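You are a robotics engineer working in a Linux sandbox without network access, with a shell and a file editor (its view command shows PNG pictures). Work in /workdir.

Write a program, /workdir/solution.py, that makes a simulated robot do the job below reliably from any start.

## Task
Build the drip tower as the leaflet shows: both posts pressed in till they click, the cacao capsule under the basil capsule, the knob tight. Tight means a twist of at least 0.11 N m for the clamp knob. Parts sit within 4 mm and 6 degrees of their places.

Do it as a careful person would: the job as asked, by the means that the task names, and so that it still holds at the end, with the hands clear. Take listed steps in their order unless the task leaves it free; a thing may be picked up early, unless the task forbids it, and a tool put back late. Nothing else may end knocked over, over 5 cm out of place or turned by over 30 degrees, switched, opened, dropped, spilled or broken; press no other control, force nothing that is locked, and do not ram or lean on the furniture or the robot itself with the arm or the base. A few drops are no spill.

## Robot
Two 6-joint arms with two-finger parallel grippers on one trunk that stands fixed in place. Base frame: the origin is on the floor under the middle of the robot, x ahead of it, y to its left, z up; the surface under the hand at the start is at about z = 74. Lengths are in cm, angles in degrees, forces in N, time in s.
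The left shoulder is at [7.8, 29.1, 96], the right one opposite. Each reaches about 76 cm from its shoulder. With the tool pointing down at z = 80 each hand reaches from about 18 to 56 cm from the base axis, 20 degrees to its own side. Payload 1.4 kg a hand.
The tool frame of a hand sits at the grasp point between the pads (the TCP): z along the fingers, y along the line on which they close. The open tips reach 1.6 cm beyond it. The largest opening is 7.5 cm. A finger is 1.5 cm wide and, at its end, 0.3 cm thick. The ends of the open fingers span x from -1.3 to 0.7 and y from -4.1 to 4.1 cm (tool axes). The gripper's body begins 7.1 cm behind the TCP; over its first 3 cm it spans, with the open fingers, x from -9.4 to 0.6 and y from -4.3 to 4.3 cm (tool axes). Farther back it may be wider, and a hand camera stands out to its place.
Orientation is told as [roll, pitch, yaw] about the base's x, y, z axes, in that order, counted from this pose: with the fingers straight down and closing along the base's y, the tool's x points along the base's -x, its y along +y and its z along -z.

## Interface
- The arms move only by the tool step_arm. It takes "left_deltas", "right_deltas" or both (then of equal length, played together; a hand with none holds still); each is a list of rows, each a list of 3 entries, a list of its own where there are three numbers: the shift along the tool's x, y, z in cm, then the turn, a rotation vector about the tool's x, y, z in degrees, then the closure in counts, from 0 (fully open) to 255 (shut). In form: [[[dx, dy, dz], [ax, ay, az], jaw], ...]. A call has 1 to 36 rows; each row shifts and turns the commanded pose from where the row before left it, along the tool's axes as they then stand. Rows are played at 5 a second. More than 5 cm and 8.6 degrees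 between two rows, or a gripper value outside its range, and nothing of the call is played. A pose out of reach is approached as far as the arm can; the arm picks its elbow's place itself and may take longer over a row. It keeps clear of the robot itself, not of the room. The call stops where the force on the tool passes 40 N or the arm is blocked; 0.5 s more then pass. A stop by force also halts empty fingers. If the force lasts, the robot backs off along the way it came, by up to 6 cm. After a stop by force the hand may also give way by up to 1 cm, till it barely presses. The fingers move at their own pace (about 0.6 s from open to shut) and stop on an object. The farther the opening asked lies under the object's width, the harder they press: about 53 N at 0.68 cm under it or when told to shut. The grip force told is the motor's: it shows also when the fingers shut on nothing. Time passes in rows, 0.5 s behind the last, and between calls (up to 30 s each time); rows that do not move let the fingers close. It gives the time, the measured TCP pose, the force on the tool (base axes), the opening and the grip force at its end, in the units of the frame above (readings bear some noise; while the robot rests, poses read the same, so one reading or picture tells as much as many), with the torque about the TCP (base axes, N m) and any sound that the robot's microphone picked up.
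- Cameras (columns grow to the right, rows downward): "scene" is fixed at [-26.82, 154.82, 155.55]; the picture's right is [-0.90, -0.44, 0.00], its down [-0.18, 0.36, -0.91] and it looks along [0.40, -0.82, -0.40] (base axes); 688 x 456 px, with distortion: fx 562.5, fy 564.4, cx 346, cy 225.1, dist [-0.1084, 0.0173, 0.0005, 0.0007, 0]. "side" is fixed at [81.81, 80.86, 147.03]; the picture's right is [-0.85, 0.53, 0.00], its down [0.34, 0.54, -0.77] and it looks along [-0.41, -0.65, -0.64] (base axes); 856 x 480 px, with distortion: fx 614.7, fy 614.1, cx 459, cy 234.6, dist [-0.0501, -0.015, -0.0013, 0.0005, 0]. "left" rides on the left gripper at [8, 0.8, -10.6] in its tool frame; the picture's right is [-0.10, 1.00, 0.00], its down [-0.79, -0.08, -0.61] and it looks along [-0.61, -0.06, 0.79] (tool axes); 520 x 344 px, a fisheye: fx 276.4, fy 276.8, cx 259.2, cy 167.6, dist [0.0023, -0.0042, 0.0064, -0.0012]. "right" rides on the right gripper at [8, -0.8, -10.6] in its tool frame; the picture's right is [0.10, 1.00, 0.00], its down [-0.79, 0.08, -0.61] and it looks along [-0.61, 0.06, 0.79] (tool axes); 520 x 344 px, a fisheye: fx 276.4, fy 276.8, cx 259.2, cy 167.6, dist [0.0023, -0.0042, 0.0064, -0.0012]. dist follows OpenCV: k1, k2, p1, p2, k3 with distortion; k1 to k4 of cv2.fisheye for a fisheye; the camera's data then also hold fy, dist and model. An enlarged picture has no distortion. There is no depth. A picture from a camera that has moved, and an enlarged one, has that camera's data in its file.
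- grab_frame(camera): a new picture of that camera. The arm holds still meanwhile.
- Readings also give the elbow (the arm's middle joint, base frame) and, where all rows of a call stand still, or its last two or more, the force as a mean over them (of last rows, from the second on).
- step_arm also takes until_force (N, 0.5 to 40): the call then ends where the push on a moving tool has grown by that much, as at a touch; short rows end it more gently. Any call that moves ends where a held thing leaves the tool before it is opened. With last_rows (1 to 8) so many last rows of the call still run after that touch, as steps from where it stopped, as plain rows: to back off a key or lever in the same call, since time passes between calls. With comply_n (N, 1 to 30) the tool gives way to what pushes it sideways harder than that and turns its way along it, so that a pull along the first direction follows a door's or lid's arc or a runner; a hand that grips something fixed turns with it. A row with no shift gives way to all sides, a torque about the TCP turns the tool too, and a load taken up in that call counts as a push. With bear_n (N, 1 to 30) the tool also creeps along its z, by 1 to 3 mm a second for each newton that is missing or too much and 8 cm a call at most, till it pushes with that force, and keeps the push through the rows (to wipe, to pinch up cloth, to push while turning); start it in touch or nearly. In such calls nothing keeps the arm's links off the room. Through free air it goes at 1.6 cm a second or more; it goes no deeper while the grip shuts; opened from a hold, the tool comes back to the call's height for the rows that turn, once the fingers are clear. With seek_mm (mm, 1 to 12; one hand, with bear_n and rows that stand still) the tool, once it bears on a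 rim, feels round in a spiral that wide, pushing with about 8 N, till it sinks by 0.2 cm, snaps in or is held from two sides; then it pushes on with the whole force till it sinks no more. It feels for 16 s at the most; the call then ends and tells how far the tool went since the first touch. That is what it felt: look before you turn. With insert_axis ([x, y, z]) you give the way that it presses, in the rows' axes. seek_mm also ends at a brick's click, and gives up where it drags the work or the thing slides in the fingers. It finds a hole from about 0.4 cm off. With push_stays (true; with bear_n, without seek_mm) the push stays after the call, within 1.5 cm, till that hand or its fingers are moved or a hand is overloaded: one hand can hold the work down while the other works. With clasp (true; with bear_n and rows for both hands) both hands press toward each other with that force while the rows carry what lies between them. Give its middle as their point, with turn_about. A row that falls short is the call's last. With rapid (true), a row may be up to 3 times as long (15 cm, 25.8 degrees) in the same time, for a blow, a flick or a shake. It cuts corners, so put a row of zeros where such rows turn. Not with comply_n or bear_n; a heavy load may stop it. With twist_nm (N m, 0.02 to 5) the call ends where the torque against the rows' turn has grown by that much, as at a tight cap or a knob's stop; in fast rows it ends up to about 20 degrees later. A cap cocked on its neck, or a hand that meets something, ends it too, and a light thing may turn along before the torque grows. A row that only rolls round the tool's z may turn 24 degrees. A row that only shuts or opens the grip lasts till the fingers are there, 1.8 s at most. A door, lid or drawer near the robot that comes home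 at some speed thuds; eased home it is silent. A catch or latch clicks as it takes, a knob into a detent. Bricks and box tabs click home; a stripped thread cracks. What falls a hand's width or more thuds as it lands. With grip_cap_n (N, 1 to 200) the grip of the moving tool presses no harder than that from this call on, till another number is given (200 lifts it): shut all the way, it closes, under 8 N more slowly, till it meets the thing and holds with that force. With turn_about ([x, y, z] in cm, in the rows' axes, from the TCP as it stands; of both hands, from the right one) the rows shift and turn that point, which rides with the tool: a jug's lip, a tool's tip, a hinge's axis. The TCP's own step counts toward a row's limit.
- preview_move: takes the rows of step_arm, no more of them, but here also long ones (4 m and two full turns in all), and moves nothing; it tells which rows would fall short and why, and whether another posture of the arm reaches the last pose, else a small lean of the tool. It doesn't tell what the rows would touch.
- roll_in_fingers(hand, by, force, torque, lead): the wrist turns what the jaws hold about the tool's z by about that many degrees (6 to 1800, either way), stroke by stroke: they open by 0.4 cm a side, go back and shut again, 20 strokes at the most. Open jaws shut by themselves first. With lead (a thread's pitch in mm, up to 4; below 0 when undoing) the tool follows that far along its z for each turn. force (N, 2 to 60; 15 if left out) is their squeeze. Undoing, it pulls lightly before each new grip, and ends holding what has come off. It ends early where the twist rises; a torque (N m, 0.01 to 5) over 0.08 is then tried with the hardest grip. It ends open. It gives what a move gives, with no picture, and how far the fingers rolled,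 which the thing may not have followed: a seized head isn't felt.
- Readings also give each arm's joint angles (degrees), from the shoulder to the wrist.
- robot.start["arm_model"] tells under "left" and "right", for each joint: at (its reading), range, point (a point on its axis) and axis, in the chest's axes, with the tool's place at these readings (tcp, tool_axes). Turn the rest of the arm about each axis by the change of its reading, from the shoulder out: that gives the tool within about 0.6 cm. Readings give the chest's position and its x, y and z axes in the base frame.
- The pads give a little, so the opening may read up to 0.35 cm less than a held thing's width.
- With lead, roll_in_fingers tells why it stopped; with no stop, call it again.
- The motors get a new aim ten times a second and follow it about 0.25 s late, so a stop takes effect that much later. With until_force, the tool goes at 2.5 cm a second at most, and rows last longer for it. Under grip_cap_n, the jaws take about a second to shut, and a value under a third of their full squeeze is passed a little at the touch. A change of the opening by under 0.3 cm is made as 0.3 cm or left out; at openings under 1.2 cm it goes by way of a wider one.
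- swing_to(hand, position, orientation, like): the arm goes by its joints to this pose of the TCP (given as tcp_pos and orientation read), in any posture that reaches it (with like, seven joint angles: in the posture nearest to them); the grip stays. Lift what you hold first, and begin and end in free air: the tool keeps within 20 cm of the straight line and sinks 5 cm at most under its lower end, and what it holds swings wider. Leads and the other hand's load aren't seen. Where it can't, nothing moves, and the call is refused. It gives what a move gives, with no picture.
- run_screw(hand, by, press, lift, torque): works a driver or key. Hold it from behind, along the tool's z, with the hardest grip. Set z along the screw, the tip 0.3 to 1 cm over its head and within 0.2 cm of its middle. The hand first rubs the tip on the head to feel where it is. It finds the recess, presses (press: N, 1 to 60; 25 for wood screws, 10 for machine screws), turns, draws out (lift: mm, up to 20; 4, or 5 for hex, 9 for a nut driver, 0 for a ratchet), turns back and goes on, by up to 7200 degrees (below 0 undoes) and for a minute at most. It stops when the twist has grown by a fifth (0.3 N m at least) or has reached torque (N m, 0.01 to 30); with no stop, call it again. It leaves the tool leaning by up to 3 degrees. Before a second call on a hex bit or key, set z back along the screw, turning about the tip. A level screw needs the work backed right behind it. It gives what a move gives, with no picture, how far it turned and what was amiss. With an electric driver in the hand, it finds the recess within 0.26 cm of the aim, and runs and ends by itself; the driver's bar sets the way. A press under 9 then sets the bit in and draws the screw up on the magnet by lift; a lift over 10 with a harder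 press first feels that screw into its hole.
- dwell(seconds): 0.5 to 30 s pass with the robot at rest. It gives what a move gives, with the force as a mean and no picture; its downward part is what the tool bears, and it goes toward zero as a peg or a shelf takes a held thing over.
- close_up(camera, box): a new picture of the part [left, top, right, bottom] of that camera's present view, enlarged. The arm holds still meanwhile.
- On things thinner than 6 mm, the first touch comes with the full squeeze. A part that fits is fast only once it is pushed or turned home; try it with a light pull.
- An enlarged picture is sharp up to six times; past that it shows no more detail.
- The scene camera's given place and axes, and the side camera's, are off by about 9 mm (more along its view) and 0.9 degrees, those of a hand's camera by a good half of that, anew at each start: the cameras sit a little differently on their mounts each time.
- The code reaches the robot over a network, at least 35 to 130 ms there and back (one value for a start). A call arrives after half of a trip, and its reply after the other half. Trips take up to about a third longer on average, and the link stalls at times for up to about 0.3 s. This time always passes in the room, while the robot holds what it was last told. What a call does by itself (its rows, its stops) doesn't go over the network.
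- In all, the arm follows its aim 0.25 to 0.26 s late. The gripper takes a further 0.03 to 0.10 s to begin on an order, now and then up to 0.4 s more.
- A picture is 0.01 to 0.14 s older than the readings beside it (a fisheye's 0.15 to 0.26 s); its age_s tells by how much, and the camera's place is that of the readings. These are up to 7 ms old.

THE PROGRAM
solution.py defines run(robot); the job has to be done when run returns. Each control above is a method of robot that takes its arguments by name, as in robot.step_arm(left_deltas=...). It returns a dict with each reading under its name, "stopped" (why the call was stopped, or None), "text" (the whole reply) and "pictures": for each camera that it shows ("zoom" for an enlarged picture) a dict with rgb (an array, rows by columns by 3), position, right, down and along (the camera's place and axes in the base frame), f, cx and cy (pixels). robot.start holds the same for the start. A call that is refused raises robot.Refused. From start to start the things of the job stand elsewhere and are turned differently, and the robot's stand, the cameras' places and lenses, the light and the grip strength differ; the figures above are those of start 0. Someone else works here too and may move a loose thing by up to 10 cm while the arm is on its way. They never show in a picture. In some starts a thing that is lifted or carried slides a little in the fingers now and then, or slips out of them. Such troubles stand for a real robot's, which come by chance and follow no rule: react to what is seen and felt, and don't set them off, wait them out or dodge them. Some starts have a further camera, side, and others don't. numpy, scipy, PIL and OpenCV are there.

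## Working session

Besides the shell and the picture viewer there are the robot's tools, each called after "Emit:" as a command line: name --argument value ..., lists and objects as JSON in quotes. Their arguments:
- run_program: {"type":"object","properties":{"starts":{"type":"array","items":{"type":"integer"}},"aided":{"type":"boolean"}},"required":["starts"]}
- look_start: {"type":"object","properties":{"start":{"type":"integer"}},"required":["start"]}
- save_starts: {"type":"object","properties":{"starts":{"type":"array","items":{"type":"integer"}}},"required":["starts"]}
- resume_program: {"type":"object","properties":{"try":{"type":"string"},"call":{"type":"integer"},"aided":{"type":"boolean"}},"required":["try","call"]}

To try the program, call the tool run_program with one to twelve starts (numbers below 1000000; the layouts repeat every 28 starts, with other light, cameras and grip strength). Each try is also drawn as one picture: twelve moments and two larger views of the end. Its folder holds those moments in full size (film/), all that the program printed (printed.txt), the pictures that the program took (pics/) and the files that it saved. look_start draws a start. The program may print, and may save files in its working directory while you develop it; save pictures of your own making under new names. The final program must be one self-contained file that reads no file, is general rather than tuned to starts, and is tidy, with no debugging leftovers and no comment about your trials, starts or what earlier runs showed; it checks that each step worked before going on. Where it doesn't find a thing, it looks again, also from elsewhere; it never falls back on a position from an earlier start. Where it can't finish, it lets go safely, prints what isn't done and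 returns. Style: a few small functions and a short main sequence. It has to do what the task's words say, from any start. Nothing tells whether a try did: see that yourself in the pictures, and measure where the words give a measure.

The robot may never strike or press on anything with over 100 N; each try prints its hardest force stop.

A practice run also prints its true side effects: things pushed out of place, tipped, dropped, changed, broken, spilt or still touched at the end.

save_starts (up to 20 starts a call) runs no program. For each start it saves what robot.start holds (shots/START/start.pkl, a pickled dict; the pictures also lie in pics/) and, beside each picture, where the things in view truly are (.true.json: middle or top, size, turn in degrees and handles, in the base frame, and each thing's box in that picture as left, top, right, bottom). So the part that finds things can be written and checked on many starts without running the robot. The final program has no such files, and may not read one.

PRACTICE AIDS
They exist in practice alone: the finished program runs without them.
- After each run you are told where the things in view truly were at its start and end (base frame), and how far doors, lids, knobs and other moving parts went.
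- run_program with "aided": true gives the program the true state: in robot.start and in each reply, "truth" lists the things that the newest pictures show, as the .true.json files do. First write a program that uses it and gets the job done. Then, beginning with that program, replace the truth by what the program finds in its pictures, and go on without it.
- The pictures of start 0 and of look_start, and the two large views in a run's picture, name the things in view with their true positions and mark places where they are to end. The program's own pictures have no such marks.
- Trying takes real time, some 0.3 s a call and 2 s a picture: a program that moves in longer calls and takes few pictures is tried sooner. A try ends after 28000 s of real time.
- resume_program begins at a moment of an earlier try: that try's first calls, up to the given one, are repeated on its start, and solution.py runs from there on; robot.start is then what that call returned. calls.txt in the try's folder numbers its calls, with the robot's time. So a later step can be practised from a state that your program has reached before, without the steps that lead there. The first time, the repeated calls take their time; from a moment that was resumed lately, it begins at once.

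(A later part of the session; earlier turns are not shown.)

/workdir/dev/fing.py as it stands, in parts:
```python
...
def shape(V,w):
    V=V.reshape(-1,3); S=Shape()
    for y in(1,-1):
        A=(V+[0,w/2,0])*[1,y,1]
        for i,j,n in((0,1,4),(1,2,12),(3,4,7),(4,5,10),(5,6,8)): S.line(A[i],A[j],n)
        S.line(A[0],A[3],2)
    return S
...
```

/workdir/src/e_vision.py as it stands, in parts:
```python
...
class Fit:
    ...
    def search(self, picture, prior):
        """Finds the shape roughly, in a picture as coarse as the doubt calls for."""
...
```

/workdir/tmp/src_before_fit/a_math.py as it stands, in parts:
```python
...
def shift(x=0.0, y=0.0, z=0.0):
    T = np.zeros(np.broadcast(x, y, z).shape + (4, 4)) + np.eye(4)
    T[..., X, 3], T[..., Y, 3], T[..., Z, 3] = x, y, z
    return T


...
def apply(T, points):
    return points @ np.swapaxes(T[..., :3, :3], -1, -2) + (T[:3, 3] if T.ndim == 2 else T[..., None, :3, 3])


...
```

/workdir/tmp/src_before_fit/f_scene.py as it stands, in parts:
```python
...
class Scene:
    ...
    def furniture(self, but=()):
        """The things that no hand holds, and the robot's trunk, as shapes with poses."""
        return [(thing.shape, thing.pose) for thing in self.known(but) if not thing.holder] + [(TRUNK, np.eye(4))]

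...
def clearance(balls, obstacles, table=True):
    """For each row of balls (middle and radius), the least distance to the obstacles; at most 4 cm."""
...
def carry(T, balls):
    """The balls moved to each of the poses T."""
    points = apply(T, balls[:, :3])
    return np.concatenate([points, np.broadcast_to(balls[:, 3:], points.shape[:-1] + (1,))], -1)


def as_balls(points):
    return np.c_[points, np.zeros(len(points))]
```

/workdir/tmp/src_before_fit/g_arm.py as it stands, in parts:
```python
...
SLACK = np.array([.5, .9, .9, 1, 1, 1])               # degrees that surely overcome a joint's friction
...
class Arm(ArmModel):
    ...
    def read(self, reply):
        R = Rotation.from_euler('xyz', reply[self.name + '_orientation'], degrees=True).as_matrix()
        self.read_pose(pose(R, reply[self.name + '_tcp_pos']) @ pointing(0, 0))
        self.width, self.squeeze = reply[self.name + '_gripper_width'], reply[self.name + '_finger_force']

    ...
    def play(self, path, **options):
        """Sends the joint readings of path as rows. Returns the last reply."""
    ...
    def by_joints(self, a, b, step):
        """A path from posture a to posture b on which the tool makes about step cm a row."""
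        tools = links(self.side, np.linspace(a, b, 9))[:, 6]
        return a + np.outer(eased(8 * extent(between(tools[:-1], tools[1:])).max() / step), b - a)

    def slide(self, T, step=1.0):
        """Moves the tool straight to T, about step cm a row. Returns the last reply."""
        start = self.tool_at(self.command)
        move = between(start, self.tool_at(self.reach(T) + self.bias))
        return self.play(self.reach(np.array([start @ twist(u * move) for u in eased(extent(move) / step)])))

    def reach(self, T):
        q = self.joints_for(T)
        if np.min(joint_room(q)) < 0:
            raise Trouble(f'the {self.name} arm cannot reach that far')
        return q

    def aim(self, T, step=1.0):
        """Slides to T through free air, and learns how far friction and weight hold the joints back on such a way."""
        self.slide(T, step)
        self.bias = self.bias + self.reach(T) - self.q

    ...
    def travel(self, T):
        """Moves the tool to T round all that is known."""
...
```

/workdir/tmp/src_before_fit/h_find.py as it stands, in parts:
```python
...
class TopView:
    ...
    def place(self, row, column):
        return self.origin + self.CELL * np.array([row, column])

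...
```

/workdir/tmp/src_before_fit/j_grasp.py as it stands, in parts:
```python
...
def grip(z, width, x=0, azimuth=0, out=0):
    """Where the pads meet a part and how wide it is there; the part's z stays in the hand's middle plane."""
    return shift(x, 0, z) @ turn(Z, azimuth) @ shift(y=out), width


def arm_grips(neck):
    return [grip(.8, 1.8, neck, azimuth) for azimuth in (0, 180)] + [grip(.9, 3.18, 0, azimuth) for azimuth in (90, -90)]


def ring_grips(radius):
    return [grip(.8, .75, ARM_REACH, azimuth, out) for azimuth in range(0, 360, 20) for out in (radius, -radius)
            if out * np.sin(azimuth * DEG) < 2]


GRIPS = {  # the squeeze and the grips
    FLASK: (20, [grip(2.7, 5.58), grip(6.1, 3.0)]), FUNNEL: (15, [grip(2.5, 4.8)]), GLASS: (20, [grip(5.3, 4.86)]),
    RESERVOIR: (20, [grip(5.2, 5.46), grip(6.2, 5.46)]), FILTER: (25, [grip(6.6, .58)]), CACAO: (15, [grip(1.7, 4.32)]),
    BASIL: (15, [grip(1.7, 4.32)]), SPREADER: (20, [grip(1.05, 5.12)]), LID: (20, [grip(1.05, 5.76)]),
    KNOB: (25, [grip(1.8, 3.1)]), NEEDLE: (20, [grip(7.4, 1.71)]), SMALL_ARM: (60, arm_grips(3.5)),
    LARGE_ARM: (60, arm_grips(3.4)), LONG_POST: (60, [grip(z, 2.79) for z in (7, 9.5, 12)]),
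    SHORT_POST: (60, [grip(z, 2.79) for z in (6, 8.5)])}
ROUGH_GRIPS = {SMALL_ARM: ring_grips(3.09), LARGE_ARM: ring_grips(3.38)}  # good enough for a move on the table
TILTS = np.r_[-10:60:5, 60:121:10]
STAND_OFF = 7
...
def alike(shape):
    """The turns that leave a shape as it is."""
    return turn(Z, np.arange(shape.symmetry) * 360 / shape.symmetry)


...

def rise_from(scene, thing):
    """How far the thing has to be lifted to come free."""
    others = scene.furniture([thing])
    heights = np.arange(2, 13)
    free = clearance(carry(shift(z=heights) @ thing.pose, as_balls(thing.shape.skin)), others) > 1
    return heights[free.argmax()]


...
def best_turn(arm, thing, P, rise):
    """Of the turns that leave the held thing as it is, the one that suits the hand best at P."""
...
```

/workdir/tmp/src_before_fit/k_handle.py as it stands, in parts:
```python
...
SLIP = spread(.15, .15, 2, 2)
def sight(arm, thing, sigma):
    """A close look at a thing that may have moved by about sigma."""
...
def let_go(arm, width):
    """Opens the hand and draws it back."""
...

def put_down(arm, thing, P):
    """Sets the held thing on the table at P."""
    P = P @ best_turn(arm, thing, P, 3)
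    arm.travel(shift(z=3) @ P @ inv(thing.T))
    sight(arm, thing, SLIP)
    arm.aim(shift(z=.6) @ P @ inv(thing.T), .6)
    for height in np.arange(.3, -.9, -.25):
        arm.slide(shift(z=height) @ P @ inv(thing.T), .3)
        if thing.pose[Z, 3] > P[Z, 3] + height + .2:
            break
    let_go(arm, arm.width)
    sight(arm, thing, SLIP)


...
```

```bash
cd /workdir/dev; cat harness.py lib.py view.py dry.py t6.py rec.py; ls /workdir /workdir/runs 2>/dev/null
```

```text
"""dev: runs the src program with a trace and checkpoints"""
import os; os.environ['OMP_NUM_THREADS']=os.environ['OPENBLAS_NUM_THREADS']='1'
import sys,glob,pickle,time,traceback,json,shutil,re,numpy as np
import lib,rec
np.set_printoptions(precision=2,suppress=True,linewidth=220,legacy='1.25')
CFG=json.load(open('/workdir/dev/cfg.json'))
def save(sc,path):
    R=sc.arms[0].robot
    for a in sc.arms: a.robot=None
    pickle.dump(sc,open(path,'wb'))
    for a in sc.arms: a.robot=R
def restore(m,path,robot):
    sc=pickle.load(open(path,'rb'))
    for a in sc.arms: a.robot=robot
    for t in sc.things.values(): t.shape=m.SHAPES[t.name]
    return sc
def instrument(m,robot,S,out,checkpoints=True):
    def say(*a): print(f"{robot.n+S['n0']:4d} {robot.last.get('t',S['t']):6.1f}",' '*S['depth'],*a,file=out,flush=True); S['t']=robot.last.get('t',S['t'])
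    m.say=say
    def short(x):
        if isinstance(x,(m.Thing,m.Arm,m.Step)): return x.name
        if isinstance(x,m.Grasp): return f'{x.arm.name} tilt{180-m.lean(x.T):.0f} cost{x.cost:.1f}'
        if isinstance(x,float): return f'{x:.2f}'
        return ''
    def trace(owner,name,after=None,before=None,quiet=False):
        if not hasattr(owner,name): return
        f=getattr(owner,name)
        def w(*a,**k):
            if before: before(*a)
            if not quiet: say(name,*filter(None,map(short,a)))
            S['depth']+=1
            try: r=f(*a,**k)
            except m.Trouble as e:
                if not getattr(e,'told',0): say('!!',type(e).__name__,e); e.told=1
                raise
            finally: S['depth']-=1
            if after: after(r,*a)
            return r
        setattr(owner,name,w)
    def ck(sc,*a):
        if not any(x.held for x in sc.arms) and S['depth']==0:
            if 't' not in robot.last: sc.arms[0].rest(.5)
            if checkpoints: save(sc,f"ck_{robot.n+S['n0']}_{robot.last['t']:.1f}.pkl")
    def true(th):
        t=robot.truth.get(th.name)
        return f"true {t['centre']} yaw{t['yaw']} tilt{t['tilt']} z{t['foot_top_z']}" if t and CFG.get('truth') else ''
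    def on_look(r,arm,p,rad,first=()): say(' look',arm.name,*[f'{t.name.split()[-1][:4]}:{f.score:.2f}/{f.count}' for t,f in r.items() if f.count>=10 or t in first])
    def on_play(r,arm,*a):
        extra=[l for l in r['text'].split('\n') if not re.match(r'(t:|left|right|chest)',l)]
        if extra: say(' TEXT',extra)
    def on_push(r,arm,T,e,*a): say(' push',e,'miss',m.between(arm.pose,T)*[1,1,1,57,57,57],'effort',arm.effort,'F',r[arm.name+'_wrist_force'],'w',arm.width,f'z {arm.pose[2,3]:.2f}')
    def on_seated(r,sc,st):
        th=sc[st.name]; d=m.inv(m.seat(sc,st))@th.pose; say(' seated',th.name,d[:3,3],f'lean {m.lean(d):.1f} yaw {m.heading(d):.1f} z {th.pose[2,3]:.2f}',true(th))
    def on_learn(r,sc,*a): say('missing',[t.name for t in sc.things.values() if not t.known],'leaning',[(t.name,round(m.lean(t.T))) for t in sc.known() if m.lean(t.T)>4])
    for n in('bring_base_nearer','build_in'): trace(m,n,before=ck)
    for n in('search','set_aside','put_down','insert','press_home','screw_tight','let_go','line_up','pull_nearer'): trace(m,n)
    trace(m,'take',after=lambda r,th,g:say(' held',f'w {g.arm.width} f {g.arm.squeeze}',m.between(m.inv(g.T),th.T)*[1,1,1,57,57,57]))
    trace(m,'drag',after=lambda r,a,b,h,w:say(' base',b.pose[:2,3],f'{m.heading(b.pose):.0f}','wanted',w[-1],true(b)))
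    trace(m,'lower',after=lambda r,a,t,P,*x:say(f' lowered to {r:.2f}',(m.inv(P)@t.pose)[:2,3],'effort',a.effort[:3]),quiet=True)
    trace(m,'look',after=on_look,quiet=True); trace(m,'check_seated',after=on_seated,quiet=True); trace(m,'learn_scene',after=on_learn,quiet=True)
    looks=open(S.get('looks','looks.pkl'),'wb')
    def on_watch(r,sc,arm,p,things):
        if p is S.get('snap'):
            back=m.inv(arm.camera); pickle.dump(dict(n=robot.n+S['n0'],i=robot.n,arm=arm.name,poses={t.name:back@t.pose for t in sc.known()},held={t.name for t in sc.known() if t.holder},
                arms=[(a is arm,a.width,back@a.pose,back@a.frames(a.q)[1:3]) for a in sc.arms],fits={t.name:(f.score,f.count) for t,f in r.items()}),looks); looks.flush()
    trace(m.Arm,'snap',after=lambda r,*a:S.update(snap=r.picture),quiet=True); trace(m.Scene,'watch',after=on_watch,quiet=True)
    trace(m.Arm,'play',after=on_play,quiet=True); trace(m.Arm,'push',after=on_push,quiet=True)
def begin(m,robot,S):
    if not robot.start['t']:
        sc=m.Scene(); [m.Arm(robot,sc,n) for n in('left','right')]; return sc
    for f in sorted(glob.glob(f"/workdir/runs/*/ck_*_{robot.start['t']:.1f}.pkl"),reverse=True):
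        sc=restore(m,f,robot); q=[a.q for a in sc.arms]
        for a in sc.arms: a.read(robot.start)
        if np.abs(np.subtract(q,[a.q for a in sc.arms])).max()<.5: S['n0']=int(os.path.basename(f).split('_')[1]); return sc
    raise SystemExit('no checkpoint')
def job(m,sc):
    if not sc[m.BASE].known: m.explore(sc)
    m.build(sc)
def run(robot):
    shutil.copytree('/workdir/src','src',dirs_exist_ok=True); m=lib.load(os.path.abspath('src')); robot=rec.Recorder(robot); S=dict(depth=0,n0=0,t=0); t0=time.time()
    sc=begin(m,robot,S); instrument(m,robot,S,open('log.txt','w'))
    if CFG.get('stop'): m.LEAFLET[:]=m.LEAFLET[:CFG['stop']]
    try:
        if CFG.get('extra'): exec(open('/workdir/dev/'+CFG['extra']).read(),{**m.__dict__,'sc':sc,'robot':robot,'m':m})
        else: job(m,sc)
        print('finished')
    except Exception as e: m.say(traceback.format_exc()); print('ended:',repr(e))
    print(len(sc.built),'built; calls',robot.n,f'wall {time.time()-t0:.0f} cpu {time.process_time():.0f}'); save(sc,'end.pkl')
"""dev: load the src modules into one namespace (file names kept for tracebacks)"""
import glob, sys, types, os
def load(root='/workdir/src'):
    m=types.ModuleType('tower'); sys.modules['tower']=m
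    for f in sorted(glob.glob(root+'/[a-z]_*.py')): exec(compile(open(f).read(),f,'exec'),m.__dict__)
    return m
"""dev: view.py run call.. : overlays the present shapes on the looks at those calls (RAW=1: no overlay; FIT=name: refit first; K scale; C columns)"""
import os,sys,glob,cv2,pickle,numpy as np
import harness as H, lib, rec
def folder(run): return glob.glob('/workdir/runs/'+run+'*')[0]
def replay(run,extra=None,src=None,log='/dev/null',looks='/dev/null',at=0,hook=None):
    run=folder(run); m=lib.load(src or run+'/src'); R=rec.Replay(run); S=dict(depth=0,n0=0,t=0,looks=looks)
    if R.start['t']: sc=H.begin(m,R,S)
    if at or not R.start['t']:
        n,f=[c for c in sorted((int(os.path.basename(f).split('_')[1]),f) for f in glob.glob(run+'/ck_*')) if c[0]<=at or not at][-1 if at else 0]
        R.n=n-S['n0']; R.last=R.log[R.n][2]; sc=H.restore(m,f,R)
    H.instrument(m,R,S,open(log,'w'),False)
    if hook: hook(m,sc,lambda:R.n+S['n0'])
    try: exec(open('/workdir/dev/'+extra).read(),{**m.__dict__,'sc':sc,'robot':R,'m':m}) if extra else m.build(sc)
    except (rec.End,m.Trouble) as e: print('replay:',repr(e))
    return m,sc
def looks(m,run,want=None):
    run=folder(run); f=open(run+'/looks.pkl','rb'); L=rec.calls(run); out={}
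    while True:
        try: d=pickle.load(f)
        except EOFError: return out
        if want is None or want(d):
            d['picture']=m.as_picture(next(iter(rec.unpack(L[d['i']][2])['pictures'].values()))); out[d['n']]=d
def screens(m,d,but):
    s=[(m.SHAPES[n],T,.04) for n,T in d['poses'].items() if n!=but]
    for own,w,T,F in d['arms']: s+=[(m.gripper_shape(round(w,1)),T,.12)]+([] if own else [(m.CAMERA_BOOM,T,.12)]+[(a,b,.12) for a,b in zip(m.LIMBS,F)])
    return s
def draw(m,d,k=1,only=None,raw=False,shape=None):
    p=d['picture']; im=cv2.resize((255*(p.rgb[:,:,::-1]/255)**.8).astype(np.uint8),None,fx=k,fy=k,interpolation=cv2.INTER_CUBIC)
    for n,T in () if raw else d['poses'].items():
        if only and n!=only: continue
        sh=shape or m.SHAPES[n]; P,_=m.visible_edges(p,sh,T,screens(m,d,n)+[(sh,T,-.03)])
        for x,y in p.pixels(m.apply(T,P)): cv2.circle(im,(int((x*k+(k-1)/2)*16),int((y*k+(k-1)/2)*16)),18,(255,0,255),-1,cv2.LINE_AA,4)
    cv2.putText(im,str(d['n']),(3,14),0,.5,(255,0,0)); return im
def sheet(ims,cols,path='/workdir/tmp/a.png'):
    h,w=max(i.shape[0] for i in ims),max(i.shape[1] for i in ims); ims=[cv2.copyMakeBorder(i,0,h-i.shape[0],0,w-i.shape[1],0) for i in ims]; ims+=[ims[0]*0]*(-len(ims)%cols)
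    cv2.imwrite(path,np.vstack([np.hstack(ims[i:i+cols]) for i in range(0,len(ims),cols)]))
if __name__=='__main__':
    m=lib.load(); want=list(map(int,sys.argv[2:])); D=looks(m,sys.argv[1],lambda d:d['n'] in want)
    sheet([draw(m,D[n],float(os.environ.get('K',1)),raw=os.environ.get('RAW')) for n in want if n in D],min(len(D),int(os.environ.get('C',3))))
"""planning only: perfect robot, no vision"""
from off import *
import traceback
class Fake:
    def __init__(s,start): s.start=start; s.n=0
def setup(n):
    st=pickle.load(open(f'/workdir/shots/{n}/start.pkl','rb')); sc=Scene(); R=Fake(st); arms=[Arm(R,sc,k) for k in('left','right')]; tr=truth(n)
    for k,t in tr.items():
        T=tpose(t)
        if k==RESERVOIR and t['tilt']>5:
            near=min((x for x in tr if x!=k),key=lambda x:norm(np.subtract(tr[x]['centre'],t['centre']))); d=np.subtract(tr[near]['centre'],t['centre'])
            W=turn(Z,np.degrees(np.arctan2(d[1],d[0])) if t['tilt']<50 else 200)@turn(Y,t['tilt']); T=shift(*(np.array(t['centre'])-apply(W,SHAPES[k].bounds[0]))[:2],74-apply(W,SHAPES[k].skin)[:,2].min())@W
        sc[k].put(T,np.zeros(6))
    d=np.subtract(tr[NEEDLE]['centre'],tr[LONG_POST]['centre'])
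    sc[POST_RACK].put(shift(*tr[SHORT_POST]['centre'][:2],74)@turn(Z,np.degrees(np.arctan2(d[1],d[0]))),np.zeros(6))
    sc[FUNNEL_RACK].put(shift(*tr[FUNNEL]['centre'][:2],74)@turn(Z,tr[FUNNEL]['yaw']),np.zeros(6))
    for a in arms: a.q=a.command=a.joints_for(a.home)
    return sc
def play(s,path,**k):
    s.robot.n+=1; s.command=path[-1]; s.q=path[-1]-s.bias; s.width=s.opening if s.opening>0 else s.want; return {'text':'click'}
Arm.play=play
Arm.set_opening=lambda s,o,**k:(setattr(s,'opening',5.4 if k.get('grip_cap_n')==200 else o),s.play([s.command]))
Arm.effort=property(lambda s:np.zeros(6))
m.sight=lambda *a:None; m.look_from_both_sides=lambda *a:True
out=[]
m.check_seated=lambda sc,st:sc[st.name].put(seat(sc,st),np.zeros(6))
PD=m.put_down
m.put_down=lambda a,t,P:(PD(a,t,P),t.put(shift(z=74-apply(t.pose,t.shape.skin)[:,2].min())@t.pose,np.zeros(6)))
m.lower=(lambda f:lambda a,t,P,h,u:f(a,t,P,h,0))(m.lower)
def wrapf(name,f):
    g=getattr(m,name)
    def w(*a,**k): f(*a,**k); return g(*a,**k)
    setattr(m,name,w)
def ft(th,g):
    g.arm.want=g.width; out.append(f"{th.name.split()[0 if th.name in(CACAO,BASIL,LONG_POST,SHORT_POST,SMALL_ARM,LARGE_ARM) else -1][:5]}:{g.arm.name[0]}{180-lean(g.T):.0f}({g.cost:.0f})")
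wrapf('take',ft); wrapf('put_down',lambda a,t,P:out.append(f'>({P[0,3]:.0f},{P[1,3]:.0f})')); wrapf('drag',lambda a,b,h,w:out.append(f'drag:{a.name[0]}{180-lean(h):.0f}x{len(w)}'))
if __name__=='__main__':
  for n in map(int,sys.argv[1:]):
    sc=setup(n); out.clear(); t=time.time()
    try:
        m.persist(sc,lambda:base_is_near(sc),lambda:m.bring_base_nearer(sc),20); out.append('|')
        for step in LEAFLET: m.persist(sc,lambda:sc[step.name] in sc.built,lambda:m.build_in(sc,step),6)
    except Trouble as e: out.append('FAIL '+str(e)+' @'+'/'.join(f.name for f in traceback.extract_tb(e.__traceback__)[3:]))
    print(n,f'{time.time()-t:.0f}s',*out,flush=True)
from off import *
for run in sys.argv[1:]:
    sc,whole,enl,tr=load_views('../runs/'+run); t=time.time()
    J=m.judge; log=[]
    def jj(scene,views,thing,T):
        s=J(scene,views,thing,T); log.append((thing.name,s,T)); return s
    m.judge=jj
    learn_scene(sc,whole+enl); G=tpose(tr[BASE])@inv(sc[BASE].T); m.judge=J
    out=[]
    for n,th in sc.things.items():
        if not th.known: out.append(n+':MISS'); continue
        L=[(s,norm(apply(T,th.shape.bounds[0])-th.middle)<1 and T[:3,2]@th.T[:3,2]>.9 and (th.shape.symmetry>1 or T[:3,0]@th.T[:3,0]>.9)) for k,s,T in log if k==n]
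        if L: out.append(f"{n.split()[-1][:3]} {max([s for s,g in L if g]+[0])*100:.0f}/{max([s for s,g in L if not g]+[0])*100:.0f}")
        if n in RACKED: continue
        e=norm((apply(G,th.middle)-tr[n]['centre'])[:2])
        if e>.45 or tr[n]['tilt']>3 or lean(th.T)>3: out.append(f"[{n}:{e:.2f} lean {lean(th.T):.0f}/{tr[n]['tilt']}]")
    print(run,f'{time.time()-t:.0f}s',*out,round(review(sc,enl,sc.known()),3))
"""dev: recorder / replayer of robot replies"""
import pickle, cv2, numpy as np, time, os
def pack(r):
    r=dict(r)
    if r.get('pictures'): r['pictures']={k:{**p,'rgb':cv2.imencode('.png',p['rgb'],[cv2.IMWRITE_PNG_COMPRESSION,1])[1]} for k,p in r['pictures'].items()}
    return r
def unpack(r):
    r=dict(r)
    if r.get('pictures'): r['pictures']={k:{**p,'rgb':cv2.imdecode(p['rgb'],1)} for k,p in r['pictures'].items()}
    return r
class Recorder:
    def __init__(s,robot,path='calls.pkl'):
        s.robot,s.start,s.Refused,s.n,s.last=robot,robot.start,robot.Refused,0,robot.start; s.f=open(path,'wb'); pickle.dump(('start',{},pack(robot.start)),s.f); s.truth={}; s.note(robot.start)
    def note(s,r):
        for t in r.get('truth') or []: s.truth[t['name']]=t
    def __getattr__(s,name):
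        if name.startswith('_'): raise AttributeError(name)
        def call(**kw):
            r=getattr(s.robot,name)(**kw); s.n+=1; s.last=r; s.note(r); pickle.dump((name,kw,pack(r)),s.f); s.f.flush(); return r
        return call
def calls(run):
    f=open(run+'/calls.pkl','rb'); out=[]
    while True:
        try: out.append(pickle.load(f))
        except (EOFError,pickle.UnpicklingError): return out
class End(BaseException): pass
class Replay:
    class Refused(Exception): pass
    def __init__(s,run,n=0,stop=10**9):
        s.log=calls(run); s.start=s.last=unpack(s.log[0][2]); s.n=n; s.stop=min(stop,len(s.log)-1); s.truth={}; s.note(s.start)
    note=Recorder.note
    def __getattr__(s,name):
        if name.startswith('_'): raise AttributeError(name)
        def call(**kw):
            if s.n>=s.stop: raise End('end')
            s.n+=1; k,a,r=s.log[s.n]
            if k!=name: raise End(f'diverged at {s.n}: {k} recorded, {name} asked')
            s.last=unpack(r); s.note(r); return s.last
        return call
/workdir:
dev
pics
runs
shots
solution.py
src
start0
tmp

/workdir/runs:
002_start0
003_start0
004_start0
005_start0
006_start0
007_start0
007_start15
007_start4
008_start4
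009_start4
010_start4
011_start0
011_start13
011_start19
011_start5
012_start0
012_start14
013_start1
013_start3
014_start1
```

```bash
cd /workdir; ls -t tmp | head -40; ls runs/013_start1 runs/014_start1 | head -60; cat runs/013_start1/log.txt | head -150
```

```text
a.png
ref.pkl
src_before_fit
photos.pkl
d2
d1
012_start0.pkl
011_start19.pkl
012_start14.pkl
011_start13.pkl
t15.txt
t4.txt
scene.png
side.png
b.png
m_left_1.png
m_left_0.png
m_scene_1.png
m_scene_0.png
m_side_1.png
m_side_0.png
runs/013_start1:
calls.pkl
calls.txt
ck_125_145.2.pkl
ck_158_187.4.pkl
ck_191_241.8.pkl
ck_357_389.6.pkl
ck_94_76.9.pkl
end.pkl
film
film.png
log.txt
looks.pkl
pics
printed.txt
solution.py
src

runs/014_start1:
calls.pkl
calls.txt
end.pkl
film
film.png
log.txt
looks.pkl
photos.pkl
pics
printed.txt
solution.py
src
  94   76.9  missing [] leaning []
  94   76.9  bring_base_nearer
  94   76.9   set_aside small ring arm
  94   76.9    take small ring arm right tilt15 cost1.5
  97   76.9      look right arm:0.91/157 base:0.96/28 knob:0.79/18 arm:0.83/117
 100   76.9      look right arm:0.88/142 knob:0.79/18 arm:0.91/92
 110   76.9      look right arm:0.84/89 knob:0.81/23 arm:0.93/112
 110   76.9     held w 0.72 f 54.6 [-0.1   0.14 -0.01  0.41 -0.16 -0.47]
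 110   76.9    put_down right small ring arm
 113   76.9      look right arm:0.89/89 caps:0.98/79
 119  137.9     let_go right 0.72
 120  138.8       push [0. 0. 0. 0. 0. 0.] miss [ 0.01 -0.01  0.03  0.   -0.   -0.  ] effort [-0.15 -0.01 -0.28 -0.   -0.06  0.  ] F [0.7, 1.1, 0.0] w 0.72 z 75.88
 124  138.8      look right arm:0.90/153 caps:0.95/55 caps:0.97/43 knob:0.78/14
 125  145.2  bring_base_nearer
 125  145.2   set_aside large ring arm
 125  145.2    take large ring arm right tilt15 cost2.0
 128  145.2      look right arm:0.83/169 base:0.84/56 rack:0.86/23
 131  145.2      look right arm:0.84/156 base:0.93/20 rack:0.97/23
 141  145.2      look right arm:0.90/92 base:0.91/25 post:0.98/14 rack:0.97/25
 141  145.2     held w 0.76 f 55.6 [-0.05 -0.17  0.05  0.49  0.11  1.33]
 141  145.2    put_down right large ring arm
 144  145.2      look right arm:0.93/92 caps:0.97/74 knob:0.81/66
 152  179.9     let_go right 0.76
 153  180.8       push [0. 0. 0. 0. 0. 0.] miss [-0.03 -0.03  0.04  0.02  0.    0.1 ] effort [ 0.64  0.02 -0.2  -0.02  0.15 -0.01] F [0.6, 0.2, 0.0] w 0.76 z 75.97
 157  180.8      look right arm:0.78/172 caps:0.95/80 knob:0.84/36
 158  187.4  bring_base_nearer
 158  187.4   drag left tower base
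 162  187.4     look left base:0.82/95
 166  206.9     push [ 0.   0.  -3.5  0.   0.   0. ] miss [ 0.   -0.05  0.12  0.1   0.11 -0.01] effort [-0.76  0.4  -4.06 -0.09 -0.23 -0.03] F [1.0, -1.3, 4.2] w 4.0 z 77.97
 168  213.8     push [ 0.  0. -7.  0.  0.  0.] miss [-0.62  0.05 -0.01 -0.01  0.09 -0.46] effort [-2.9  -2.14 -7.02  0.34 -0.59  0.21] F [2.9, 1.6, 4.7] w 5.2 z 78.05
 169  214.8     push [-2.03 -1.5  -7.    0.24 -0.41  0.14] miss [-1.37  0.13 -0.02 -0.02 -1.53 -0.  ] effort [-3.23 -6.48 -6.29  1.07 -0.24  0.49] F [4.9, 3.6, 4.1] w 5.2 z 78.07
 170  216.1     push [-2.87 -4.99 -7.    0.82 -0.29  0.38] miss [-1.99  0.15  0.    0.04 -3.28  1.55] effort [-4.53 -9.58 -5.93  1.35  0.04  0.47] F [8.9, 3.9, 3.7] w 5.28 z 78.18
 171  217.6     push [-4.03 -8.2  -7.    1.19 -0.06  0.44] miss [-2.17  0.25 -0.06 -0.32 -4.64  2.33] effort [-7.   -9.94 -5.61  0.88  0.06  0.17] F [5.9, 8.2, 4.3] w 5.32 z 78.18
 172  219.0     push [-6.11 -9.42 -7.    0.97  0.02  0.25] miss [-1.83  0.31 -0.04 -0.31 -4.1   2.44] effort [ -6.45 -12.2   -5.74   1.05   0.7    0.07] F [7.1, 8.3, 5.6] w 5.32 z 78.15
 173  220.2     push [ -6.34 -11.37  -7.     1.03   0.5    0.12] miss [-1.55  0.23  0.04 -0.56 -2.04  2.98] effort [-18.08  -5.02  -7.29  -1.08  -2.08  -0.93] F [11.9, 6.3, 4.7] w 5.32 z 78.16
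 174  221.5     push [-14.56  -6.92  -7.    -0.45  -1.31  -0.61] miss [-0.63  0.24  0.07 -0.39 -1.45  1.17] effort [-15.76  -6.29  -7.1   -0.79  -1.37  -0.79] F [10.0, 9.2, 4.5] w 5.28 z 78.15
 175  222.5     push [-15.4   -6.48  -7.    -0.68  -1.35  -0.74] miss [-0.3   0.24  0.1  -0.64 -0.87  0.16] effort [-17.45  -4.4   -7.6   -1.36  -1.81  -0.86] F [8.2, 10.7, 9.3] w 5.28 z 78.16
 176  223.6     push [-16.84  -5.02  -7.    -1.16  -1.67  -0.83] miss [-0.17  0.21  0.1  -0.57 -0.67 -0.16] effort [-17.75  -3.69  -7.63  -1.6   -1.87  -0.86] F [11.0, 6.9, 3.2] w 5.28 z 78.17
 177  224.6     push [-17.48  -4.09  -7.    -1.47  -1.81  -0.85] miss [ 0.01  0.18  0.11 -0.42  0.12 -0.17] effort [-17.61  -3.99  -7.83  -1.53  -1.91  -0.78] F [12.1, 8.7, 2.1] w 5.28 z 78.17
 178  225.6     push [-17.57  -4.02  -7.    -1.51  -1.88  -0.8 ] miss [ 0.21  0.18  0.14 -0.33 -0.19 -0.3 ] effort [-14.01  -6.08  -7.64  -0.93  -1.04  -0.63] F [10.5, 6.4, 6.7] w 5.28 z 78.19
 179  226.7     push [-15.07  -5.46  -7.    -1.1   -1.29  -0.68] miss [ 0.06  0.19  0.12 -0.25 -0.2  -0.03] effort [-11.42  -8.92  -7.5   -0.21  -0.39  -0.47] F [10.1, 8.7, 4.5] w 5.28 z 78.18
 180  227.7     push [-12.52  -7.88  -7.    -0.48  -0.66  -0.54] miss [ 0.03  0.16  0.09 -0.27  0.09  0.35] effort [-12.11  -8.    -7.59  -0.44  -0.61  -0.58] F [5.6, 11.7, 7.5] w 5.28 z 78.15
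 181  228.8     push [-12.23  -7.97  -7.    -0.45  -0.62  -0.56] miss [ 0.04  0.12  0.08 -0.21  0.67  0.64] effort [-13.98  -6.47  -7.84  -0.81  -1.17  -0.72] F [7.3, 13.2, 7.2] w 5.28 z 78.14
 182  229.8     push [-13.45  -6.92  -7.    -0.7   -1.01  -0.67] miss [ 0.11  0.08  0.11 -0.1  -0.03  0.49] effort [-12.84  -6.17  -7.56  -0.82  -0.9   -0.8 ] F [8.5, 9.1, 6.6] w 5.28 z 78.17
 183  230.8     push [-13.02  -6.39  -7.    -0.78  -0.93  -0.76] miss [ 0.22  0.07  0.12 -0.04  0.29 -0.19] effort [-10.33  -9.18  -7.57  -0.04  -0.36  -0.59] F [5.6, 13.6, 6.0] w 5.28 z 78.17
 184  231.7     push [-11.14  -8.35  -7.    -0.26  -0.53  -0.64] miss [ 0.26  0.03  0.1  -0.15  0.59 -0.39] effort [-11.13  -7.83  -7.83  -0.37  -0.71  -0.61] F [7.2, 10.7, 6.5] w 5.28 z 78.16
 185  234.3     push [ 0.   0.  -3.5  0.   0.   0. ] miss [-0.47  0.19  0.03 -0.35 -0.61  0.58] effort [-1.59  0.08 -3.68 -0.18 -0.28 -0.08] F [-2.4, 3.0, 2.8] w 5.28 z 78.20
 187  236.7     push [0. 0. 0. 0. 0. 0.] miss [-0.    0.04  0.12 -0.19 -0.31 -0.11] effort [-0.62  1.53 -0.64 -0.45 -0.2  -0.07] F [1.2, -1.8, -1.1] w 4.02 z 78.13
 190  236.7     look left base:0.83/91 arm:0.90/134
 190  236.7    base [39.48 -3.21] -174 wanted [ 39.34  -3.85 182.71] true [39.5, -3.7, 75.5] yaw-175.0 tilt0 z[74.0, 77.0]
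 191  241.8  build_in small flask
 191  241.8   take small flask left tilt20 cost1.3
 194  241.8     look left flas:0.60/102
 197  241.8     look left flas:0.66/102
 207  241.8     look left flas:0.68/85
 207  241.8    held w 3.1 f 16.2 [-0.19 -0.04  0.06  0.87 -1.37 -0.14]
 207  241.8   insert left small flask
 209  275.2    line_up left small flask
 211  275.2      look left base:0.67/83 flas:0.67/84
 212  275.2      look right base:0.56/116 flas:0.53/57
 219  275.2      look left base:0.71/92 flas:0.66/85
 220  275.2      look right base:0.58/115 flas:0.45/68
 224  286.9     lowered to 0.41 [ 0.07 -0.11] effort [-7.95 10.15 -4.24]
 225  288.1    line_up left small flask
 227  288.1      look left base:0.72/94 flas:0.65/59
 228  288.1      look right base:0.64/115 flas:0.60/34
 235  288.1      look left base:0.68/90 flas:0.60/85
 236  288.1      look right base:0.60/114 flas:0.64/73
 243  288.1      look left base:0.70/92 flas:0.58/85
 244  288.1      look right base:0.61/115 flas:0.57/73
 251  288.1      look left base:0.72/93 flas:0.62/86
 252  288.1      look right base:0.61/115 flas:0.63/72
 259  288.1      look left base:0.68/89 flas:0.62/85
 260  288.1      look right base:0.60/115 flas:0.58/73
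 266  318.9     lowered to 1.11 [0.13 0.05] effort [-5.71  7.27 -2.36]
 267  319.8    line_up left small flask
 269  319.8      look left base:0.66/90 flas:0.65/85
 270  319.8      look right base:0.59/115 flas:0.60/73
 277  319.8      look left base:0.66/94 flas:0.61/86
 278  319.8      look right base:0.62/115 flas:0.62/74
 282  319.8      look left base:0.65/90 flas:0.61/86
 283  319.8      look right base:0.61/115 flas:0.63/73
 290  319.8      look left base:0.66/91 flas:0.61/85
 291  319.8      look right base:0.62/115 flas:0.59/74
 298  319.8      look left base:0.70/92 flas:0.61/86
 299  319.8      look right base:0.61/116 flas:0.62/74
 305  347.5     lowered to 1.07 [0.08 0.02] effort [-5.56  5.18 -1.24]
 306  348.4    line_up left small flask
 308  348.4      look left base:0.67/91 flas:0.65/86
 309  348.4      look right base:0.63/116 flas:0.61/73
 316  348.4      look left base:0.69/94 flas:0.60/87
 317  348.4      look right base:0.62/116 flas:0.60/75
 324  348.4      look left base:0.65/89 flas:0.60/86
 325  348.4      look right base:0.61/116 flas:0.56/74
 332  348.4      look left base:0.72/89 flas:0.61/86
 333  348.4      look right base:0.62/116 flas:0.56/74
 339  348.4      look left base:0.54/88 flas:0.59/86
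 340  348.4      look right base:0.60/116 flas:0.61/71
 350  382.1     lowered to 0.13 [0.19 0.06] effort [-3.9   4.13 -2.57]
 350  382.1   let_go left 3.00
 351  382.9     push [0. 0. 0. 0. 0. 0.] miss [-0.04 -0.02  0.12  0.01 -0.2   0.01] effort [-0.85  0.81 -0.88 -0.3  -0.29  0.01] F [-1.2, 1.5, -0.8] w 3.1 z 83.68
 355  382.9     look left base:0.76/94 flas:0.58/64
 356  382.9     look right base:0.59/96 flas:0.55/64
 356  382.9    seated small flask [-0.17  0.01 -0.04] lean 1.3 yaw 104.9 z 76.36 true [36.0, -4.0, 79.6] yaw170.0 tilt0 z[76.4, 82.9]
 357  389.6  build_in drip funnel
 357  389.6   take drip funnel left tilt45 cost3.4
 361  389.6     look left funn:0.59/63 rack:0.98/21
 362  389.6     look left funn:0.72/63 rack:0.81/37
 365  389.6     look left funn:0.59/62 rack:0.87/21
 366  389.6     look left funn:0.70/62 rack:0.79/40
 376  389.6     look left funn:0.73/48 rack:0.94/25
 376  389.6    held w 4.88 f 15.8 [ 0.01  0.12  0.28  0.04 -0.34  0.01]
 376  389.6   insert left drip funnel
 378  422.7    line_up left drip funnel
 380  422.7      look left flas:0.77/64 funn:0.73/48 base:0.67/71
 381  422.7      look right flas:0.54/63 funn:0.55/24 base:0.60/46
 388  422.7      look left flas:0.74/59 funn:0.74/48 base:0.68/74
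 389  422.7      look right flas:0.61/63 funn:0.53/23 base:0.63/44
 396  422.7      look left flas:0.60/58 funn:0.74/48 base:0.68/75
 397  422.7      look right flas:0.59/60 funn:0.44/24 base:0.62/44
 404  422.7      look left flas:0.67/58 funn:0.77/48 base:0.69/74
 405  422.7      look right flas:0.60/60 funn:0.44/24 base:0.63/44
 412  422.7      look left flas:0.68/60 funn:0.74/48 base:0.71/75
 413  422.7      look right flas:0.57/63 funn:0.50/24 base:0.64/45
 415  449.9     lowered to 1.43 [0.05 0.15] effort [-1.    0.63 -1.9 ]
 416  451.0    line_up left drip funnel
 418  451.0      look left flas:0.70/58 funn:0.79/47 base:0.68/74
 419  451.0      look right flas:0.60/58 funn:0.48/24 base:0.60/45
 426  451.0      look left flas:0.68/59 funn:0.77/48 base:0.71/74
 427  451.0      look right flas:0.58/63 funn:0.46/24 base:0.62/45
 434  451.0      look left flas:0.64/59 funn:0.75/48 base:0.67/74
 435  451.0      look right flas:0.63/60 funn:0.52/24 base:0.65/45
 438  451.0      look left flas:0.65/59 funn:0.80/48 base:0.69/74
 439  451.0      look right flas:0.64/60 funn:0.50/25 base:0.63/44
 442  451.0      look left flas:0.67/59 funn:0.75/48 base:0.69/74
 443  451.0      look right flas:0.61/60 funn:0.48/25 base:0.66/46
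 448  474.0     lowered to 0.81 [0.06 0.13] effort [ 0.58  0.13 -1.21]
 449  475.3    line_up left drip funnel
 451  475.3      look left flas:0.70/55 funn:0.80/46 base:0.66/73
 452  475.3      look right flas:0.49/57 funn:0.50/25 base:0.65/44
 458  475.3      look left flas:0.65/59 funn:0.76/49 base:0.70/75
 459  475.3      look right flas:0.49/60 funn:0.50/25 base:0.65/44
 466  475.3      look left flas:0.65/57 funn:0.75/48 base:0.68/74
 467  475.3      look right flas:0.50/59 funn:0.40/26 base:0.66/46
 472  475.3      look left flas:0.62/59 funn:0.73/48 base:0.69/74
 473  475.3      look right flas:0.49/60 funn:0.50/27 base:0.67/46
 476  475.3      look left flas:0.62/59 funn:0.74/48 base:0.71/75
 477  475.3      look right flas:0.49/60 funn:0.27/28 base:0.67/46
 485  501.6     lowered to 1.04 [0.02 0.03] effort [-0.36  1.8  -1.95]
 486  502.7    line_up left drip funnel
```

View /workdir/start0/pics/000_side.png

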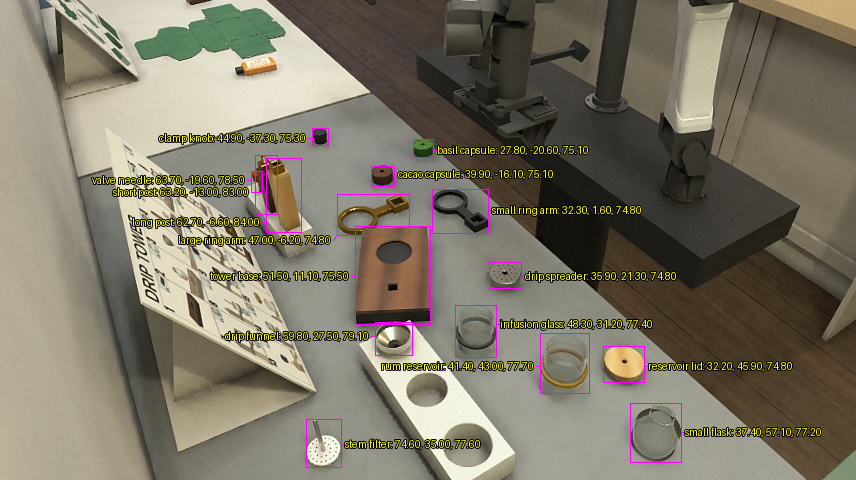

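```bash
cd /workdir; echo '{"truth":1}' > dev/cfg.json
python - <<'E'
import re
def sub(f,a,b):
    s=open('src/'+f).read(); assert s.count(a)==1,(f,a,s.count(a)); open('src/'+f,'w').write(s.replace(a,b))
def func(f,name,new):
    s=open('src/'+f).read(); m=re.search(r'^( *)def '+name+r'\(.*?(?=\n\n\1\S|\n\n\n|\Z)',s,re.S|re.M); assert m,name
    open('src/'+f,'w').write(s[:m.start()]+new.strip('\n')+('\n' if m.end()==len(s) else '')+s[m.end():])
open('dev/ed.py','w').write('''import re
def sub(f,a,b):
    s=open('/workdir/src/'+f).read(); assert s.count(a)==1,(f,a,s.count(a)); open('/workdir/src/'+f,'w').write(s.replace(a,b))
def func(f,name,new):
    s=open('/workdir/src/'+f).read(); m=re.search(r'^( *)def '+name+r'\\(.*?(?=\\n\\n\\1\\S|\\n\\n\\n|\\Z)',s,re.S|re.M); assert m,name
    open('/workdir/src/'+f,'w').write((s[:m.start()]+new.strip('\\n')+('\\n' if m.end()==len(s) else '')+s[m.end():]).replace('\\n\\n\\n\\n\\n','\\n\\n').replace('\\n\\n\\n\\n','\\n\\n'))
''')
func('g_arm.py','drop_to','''
    def drop_to(self, T, tip):
        """Comes down to T from a little higher till the tip is in place. Each time, the joints run and lag alike."""
        goal = self.reach(T)
        away = self.reach(shift(z=1.2) @ T) - goal
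        for gain in (1, .7, .5, .5):
            far = goal + self.bias + np.where(away < -.05, -1, 1) * np.maximum(np.abs(away), SLACK)
            self.play(np.vstack([self.by_joints(self.command, far, 1), far, self.by_joints(far, goal + self.bias, .4)]))
            self.bias = self.bias + gain * (goal - self.q)
            if norm((apply(self.pose, tip) - apply(T, tip)) * [1, 1, .3]) < .07:
                return
''')
s=open('src/j_grasp.py').read()
a,b=s.index('def arm_grips'),s.index('TILTS =')
s=s[:a]+'''def arm_grips(neck):
    return [grip(.75, 1.7, neck, azimuth) for azimuth in (0, 180)] + [grip(.9, 3.1, 0, azimuth) for azimuth in (90, -90)]


def ring_grips(radius):
    return [grip(.75, .73, ARM_REACH, azimuth, out) for azimuth in range(0, 360, 20) for out in (radius, -radius)
            if out * np.sin(azimuth * DEG) < 2]


GRIPS = {  # the squeeze and the grips
    FLASK: (25, [grip(2.7, 5.7), grip(6.1, 3.1)]), FUNNEL: (20, [grip(2.6, 4.9)]), GLASS: (25, [grip(5.5, 5.14)]),
    RESERVOIR: (25, [grip(5.2, 5.72), grip(6.2, 5.72)]), FILTER: (25, [grip(6.4, .5)]), CACAO: (15, [grip(1.6, 4.28)]),
    BASIL: (15, [grip(1.6, 4.28)]), SPREADER: (20, [grip(1.1, 5.15)]), LID: (20, [grip(1.1, 5.7)]),
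    KNOB: (30, [grip(1.9, 3)]), NEEDLE: (20, [grip(7.2, 1.65)]), SMALL_ARM: (60, arm_grips(3.4)),
    LARGE_ARM: (60, arm_grips(3.2)), LONG_POST: (60, [grip(z, 2.7) for z in (7, 9.5, 12)]),
    SHORT_POST: (60, [grip(z, 2.7) for z in (6, 8.5)])}
ROUGH_GRIPS = {SMALL_ARM: ring_grips(3.1), LARGE_ARM: ring_grips(3.4)}  # good enough for a move on the table
'''+s[b:]
open('src/j_grasp.py','w').write(s)
func('j_grasp.py','rise_from','''
def rise_from(scene, thing, P):
    """How far the thing has to be lifted from P to come free."""
    heights = np.arange(2, 13)
    free = clearance(carry(shift(z=heights) @ P, as_balls(thing.shape.skin)), scene.furniture([thing])) > 1
    return heights[free.argmax()]
''')
sub('j_grasp.py','rise_from(scene, thing)\n    for arm','rise_from(scene, thing, thing.pose)\n    for arm')
sub('k_handle.py','rise_from(scene, thing)','rise_from(scene, thing, thing.pose)')
func('k_handle.py','lower','''
def lower(arm, P, depth):
    """Lowers the held thing toward P, and aims that much deeper at the end. Returns how far above P it stays."""
    thing = arm.held
    height = (inv(P) @ thing.pose)[Z, 3]
    for height in np.linspace(height, -depth, 2 + int((height + depth) / 1.3))[1:]:
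        arm.slide(P @ shift(z=height) @ inv(thing.T), .25)
        reached = (inv(P) @ thing.pose)[Z, 3]
        if reached > height + .6:
            break
    return reached
''')
func('k_handle.py','put_down','''
def put_down(arm, thing, P):
    """Sets the held thing on the table at P."""
    P = P @ best_turn(arm, thing, P, 3)
    arm.travel(shift(z=3) @ P @ inv(thing.T))
    sight(arm, thing, SLIP)
    arm.aim(shift(z=.8) @ P @ inv(thing.T), .6)
    lower(arm, shift(*P[:3, 3]) @ inv(shift(*P[:3, 3])) @ P, .5)
    let_go(arm, arm.width)
    sight(arm, thing, SLIP)
''')
E
grep -n "def lower" -A14 src/k_handle.py
```

```text
46:def lower(arm, P, depth):
47-    """Lowers the held thing toward P, and aims that much deeper at the end. Returns how far above P it stays."""
48-    thing = arm.held
49-    height = (inv(P) @ thing.pose)[Z, 3]
50-    for height in np.linspace(height, -depth, 2 + int((height + depth) / 1.3))[1:]:
51-        arm.slide(P @ shift(z=height) @ inv(thing.T), .25)
52-        reached = (inv(P) @ thing.pose)[Z, 3]
53-        if reached > height + .6:
54-            break
55-    return reached
56-
57-
58-def put_down(arm, thing, P):
59-    """Sets the held thing on the table at P."""
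60-    P = P @ best_turn(arm, thing, P, 3)
```

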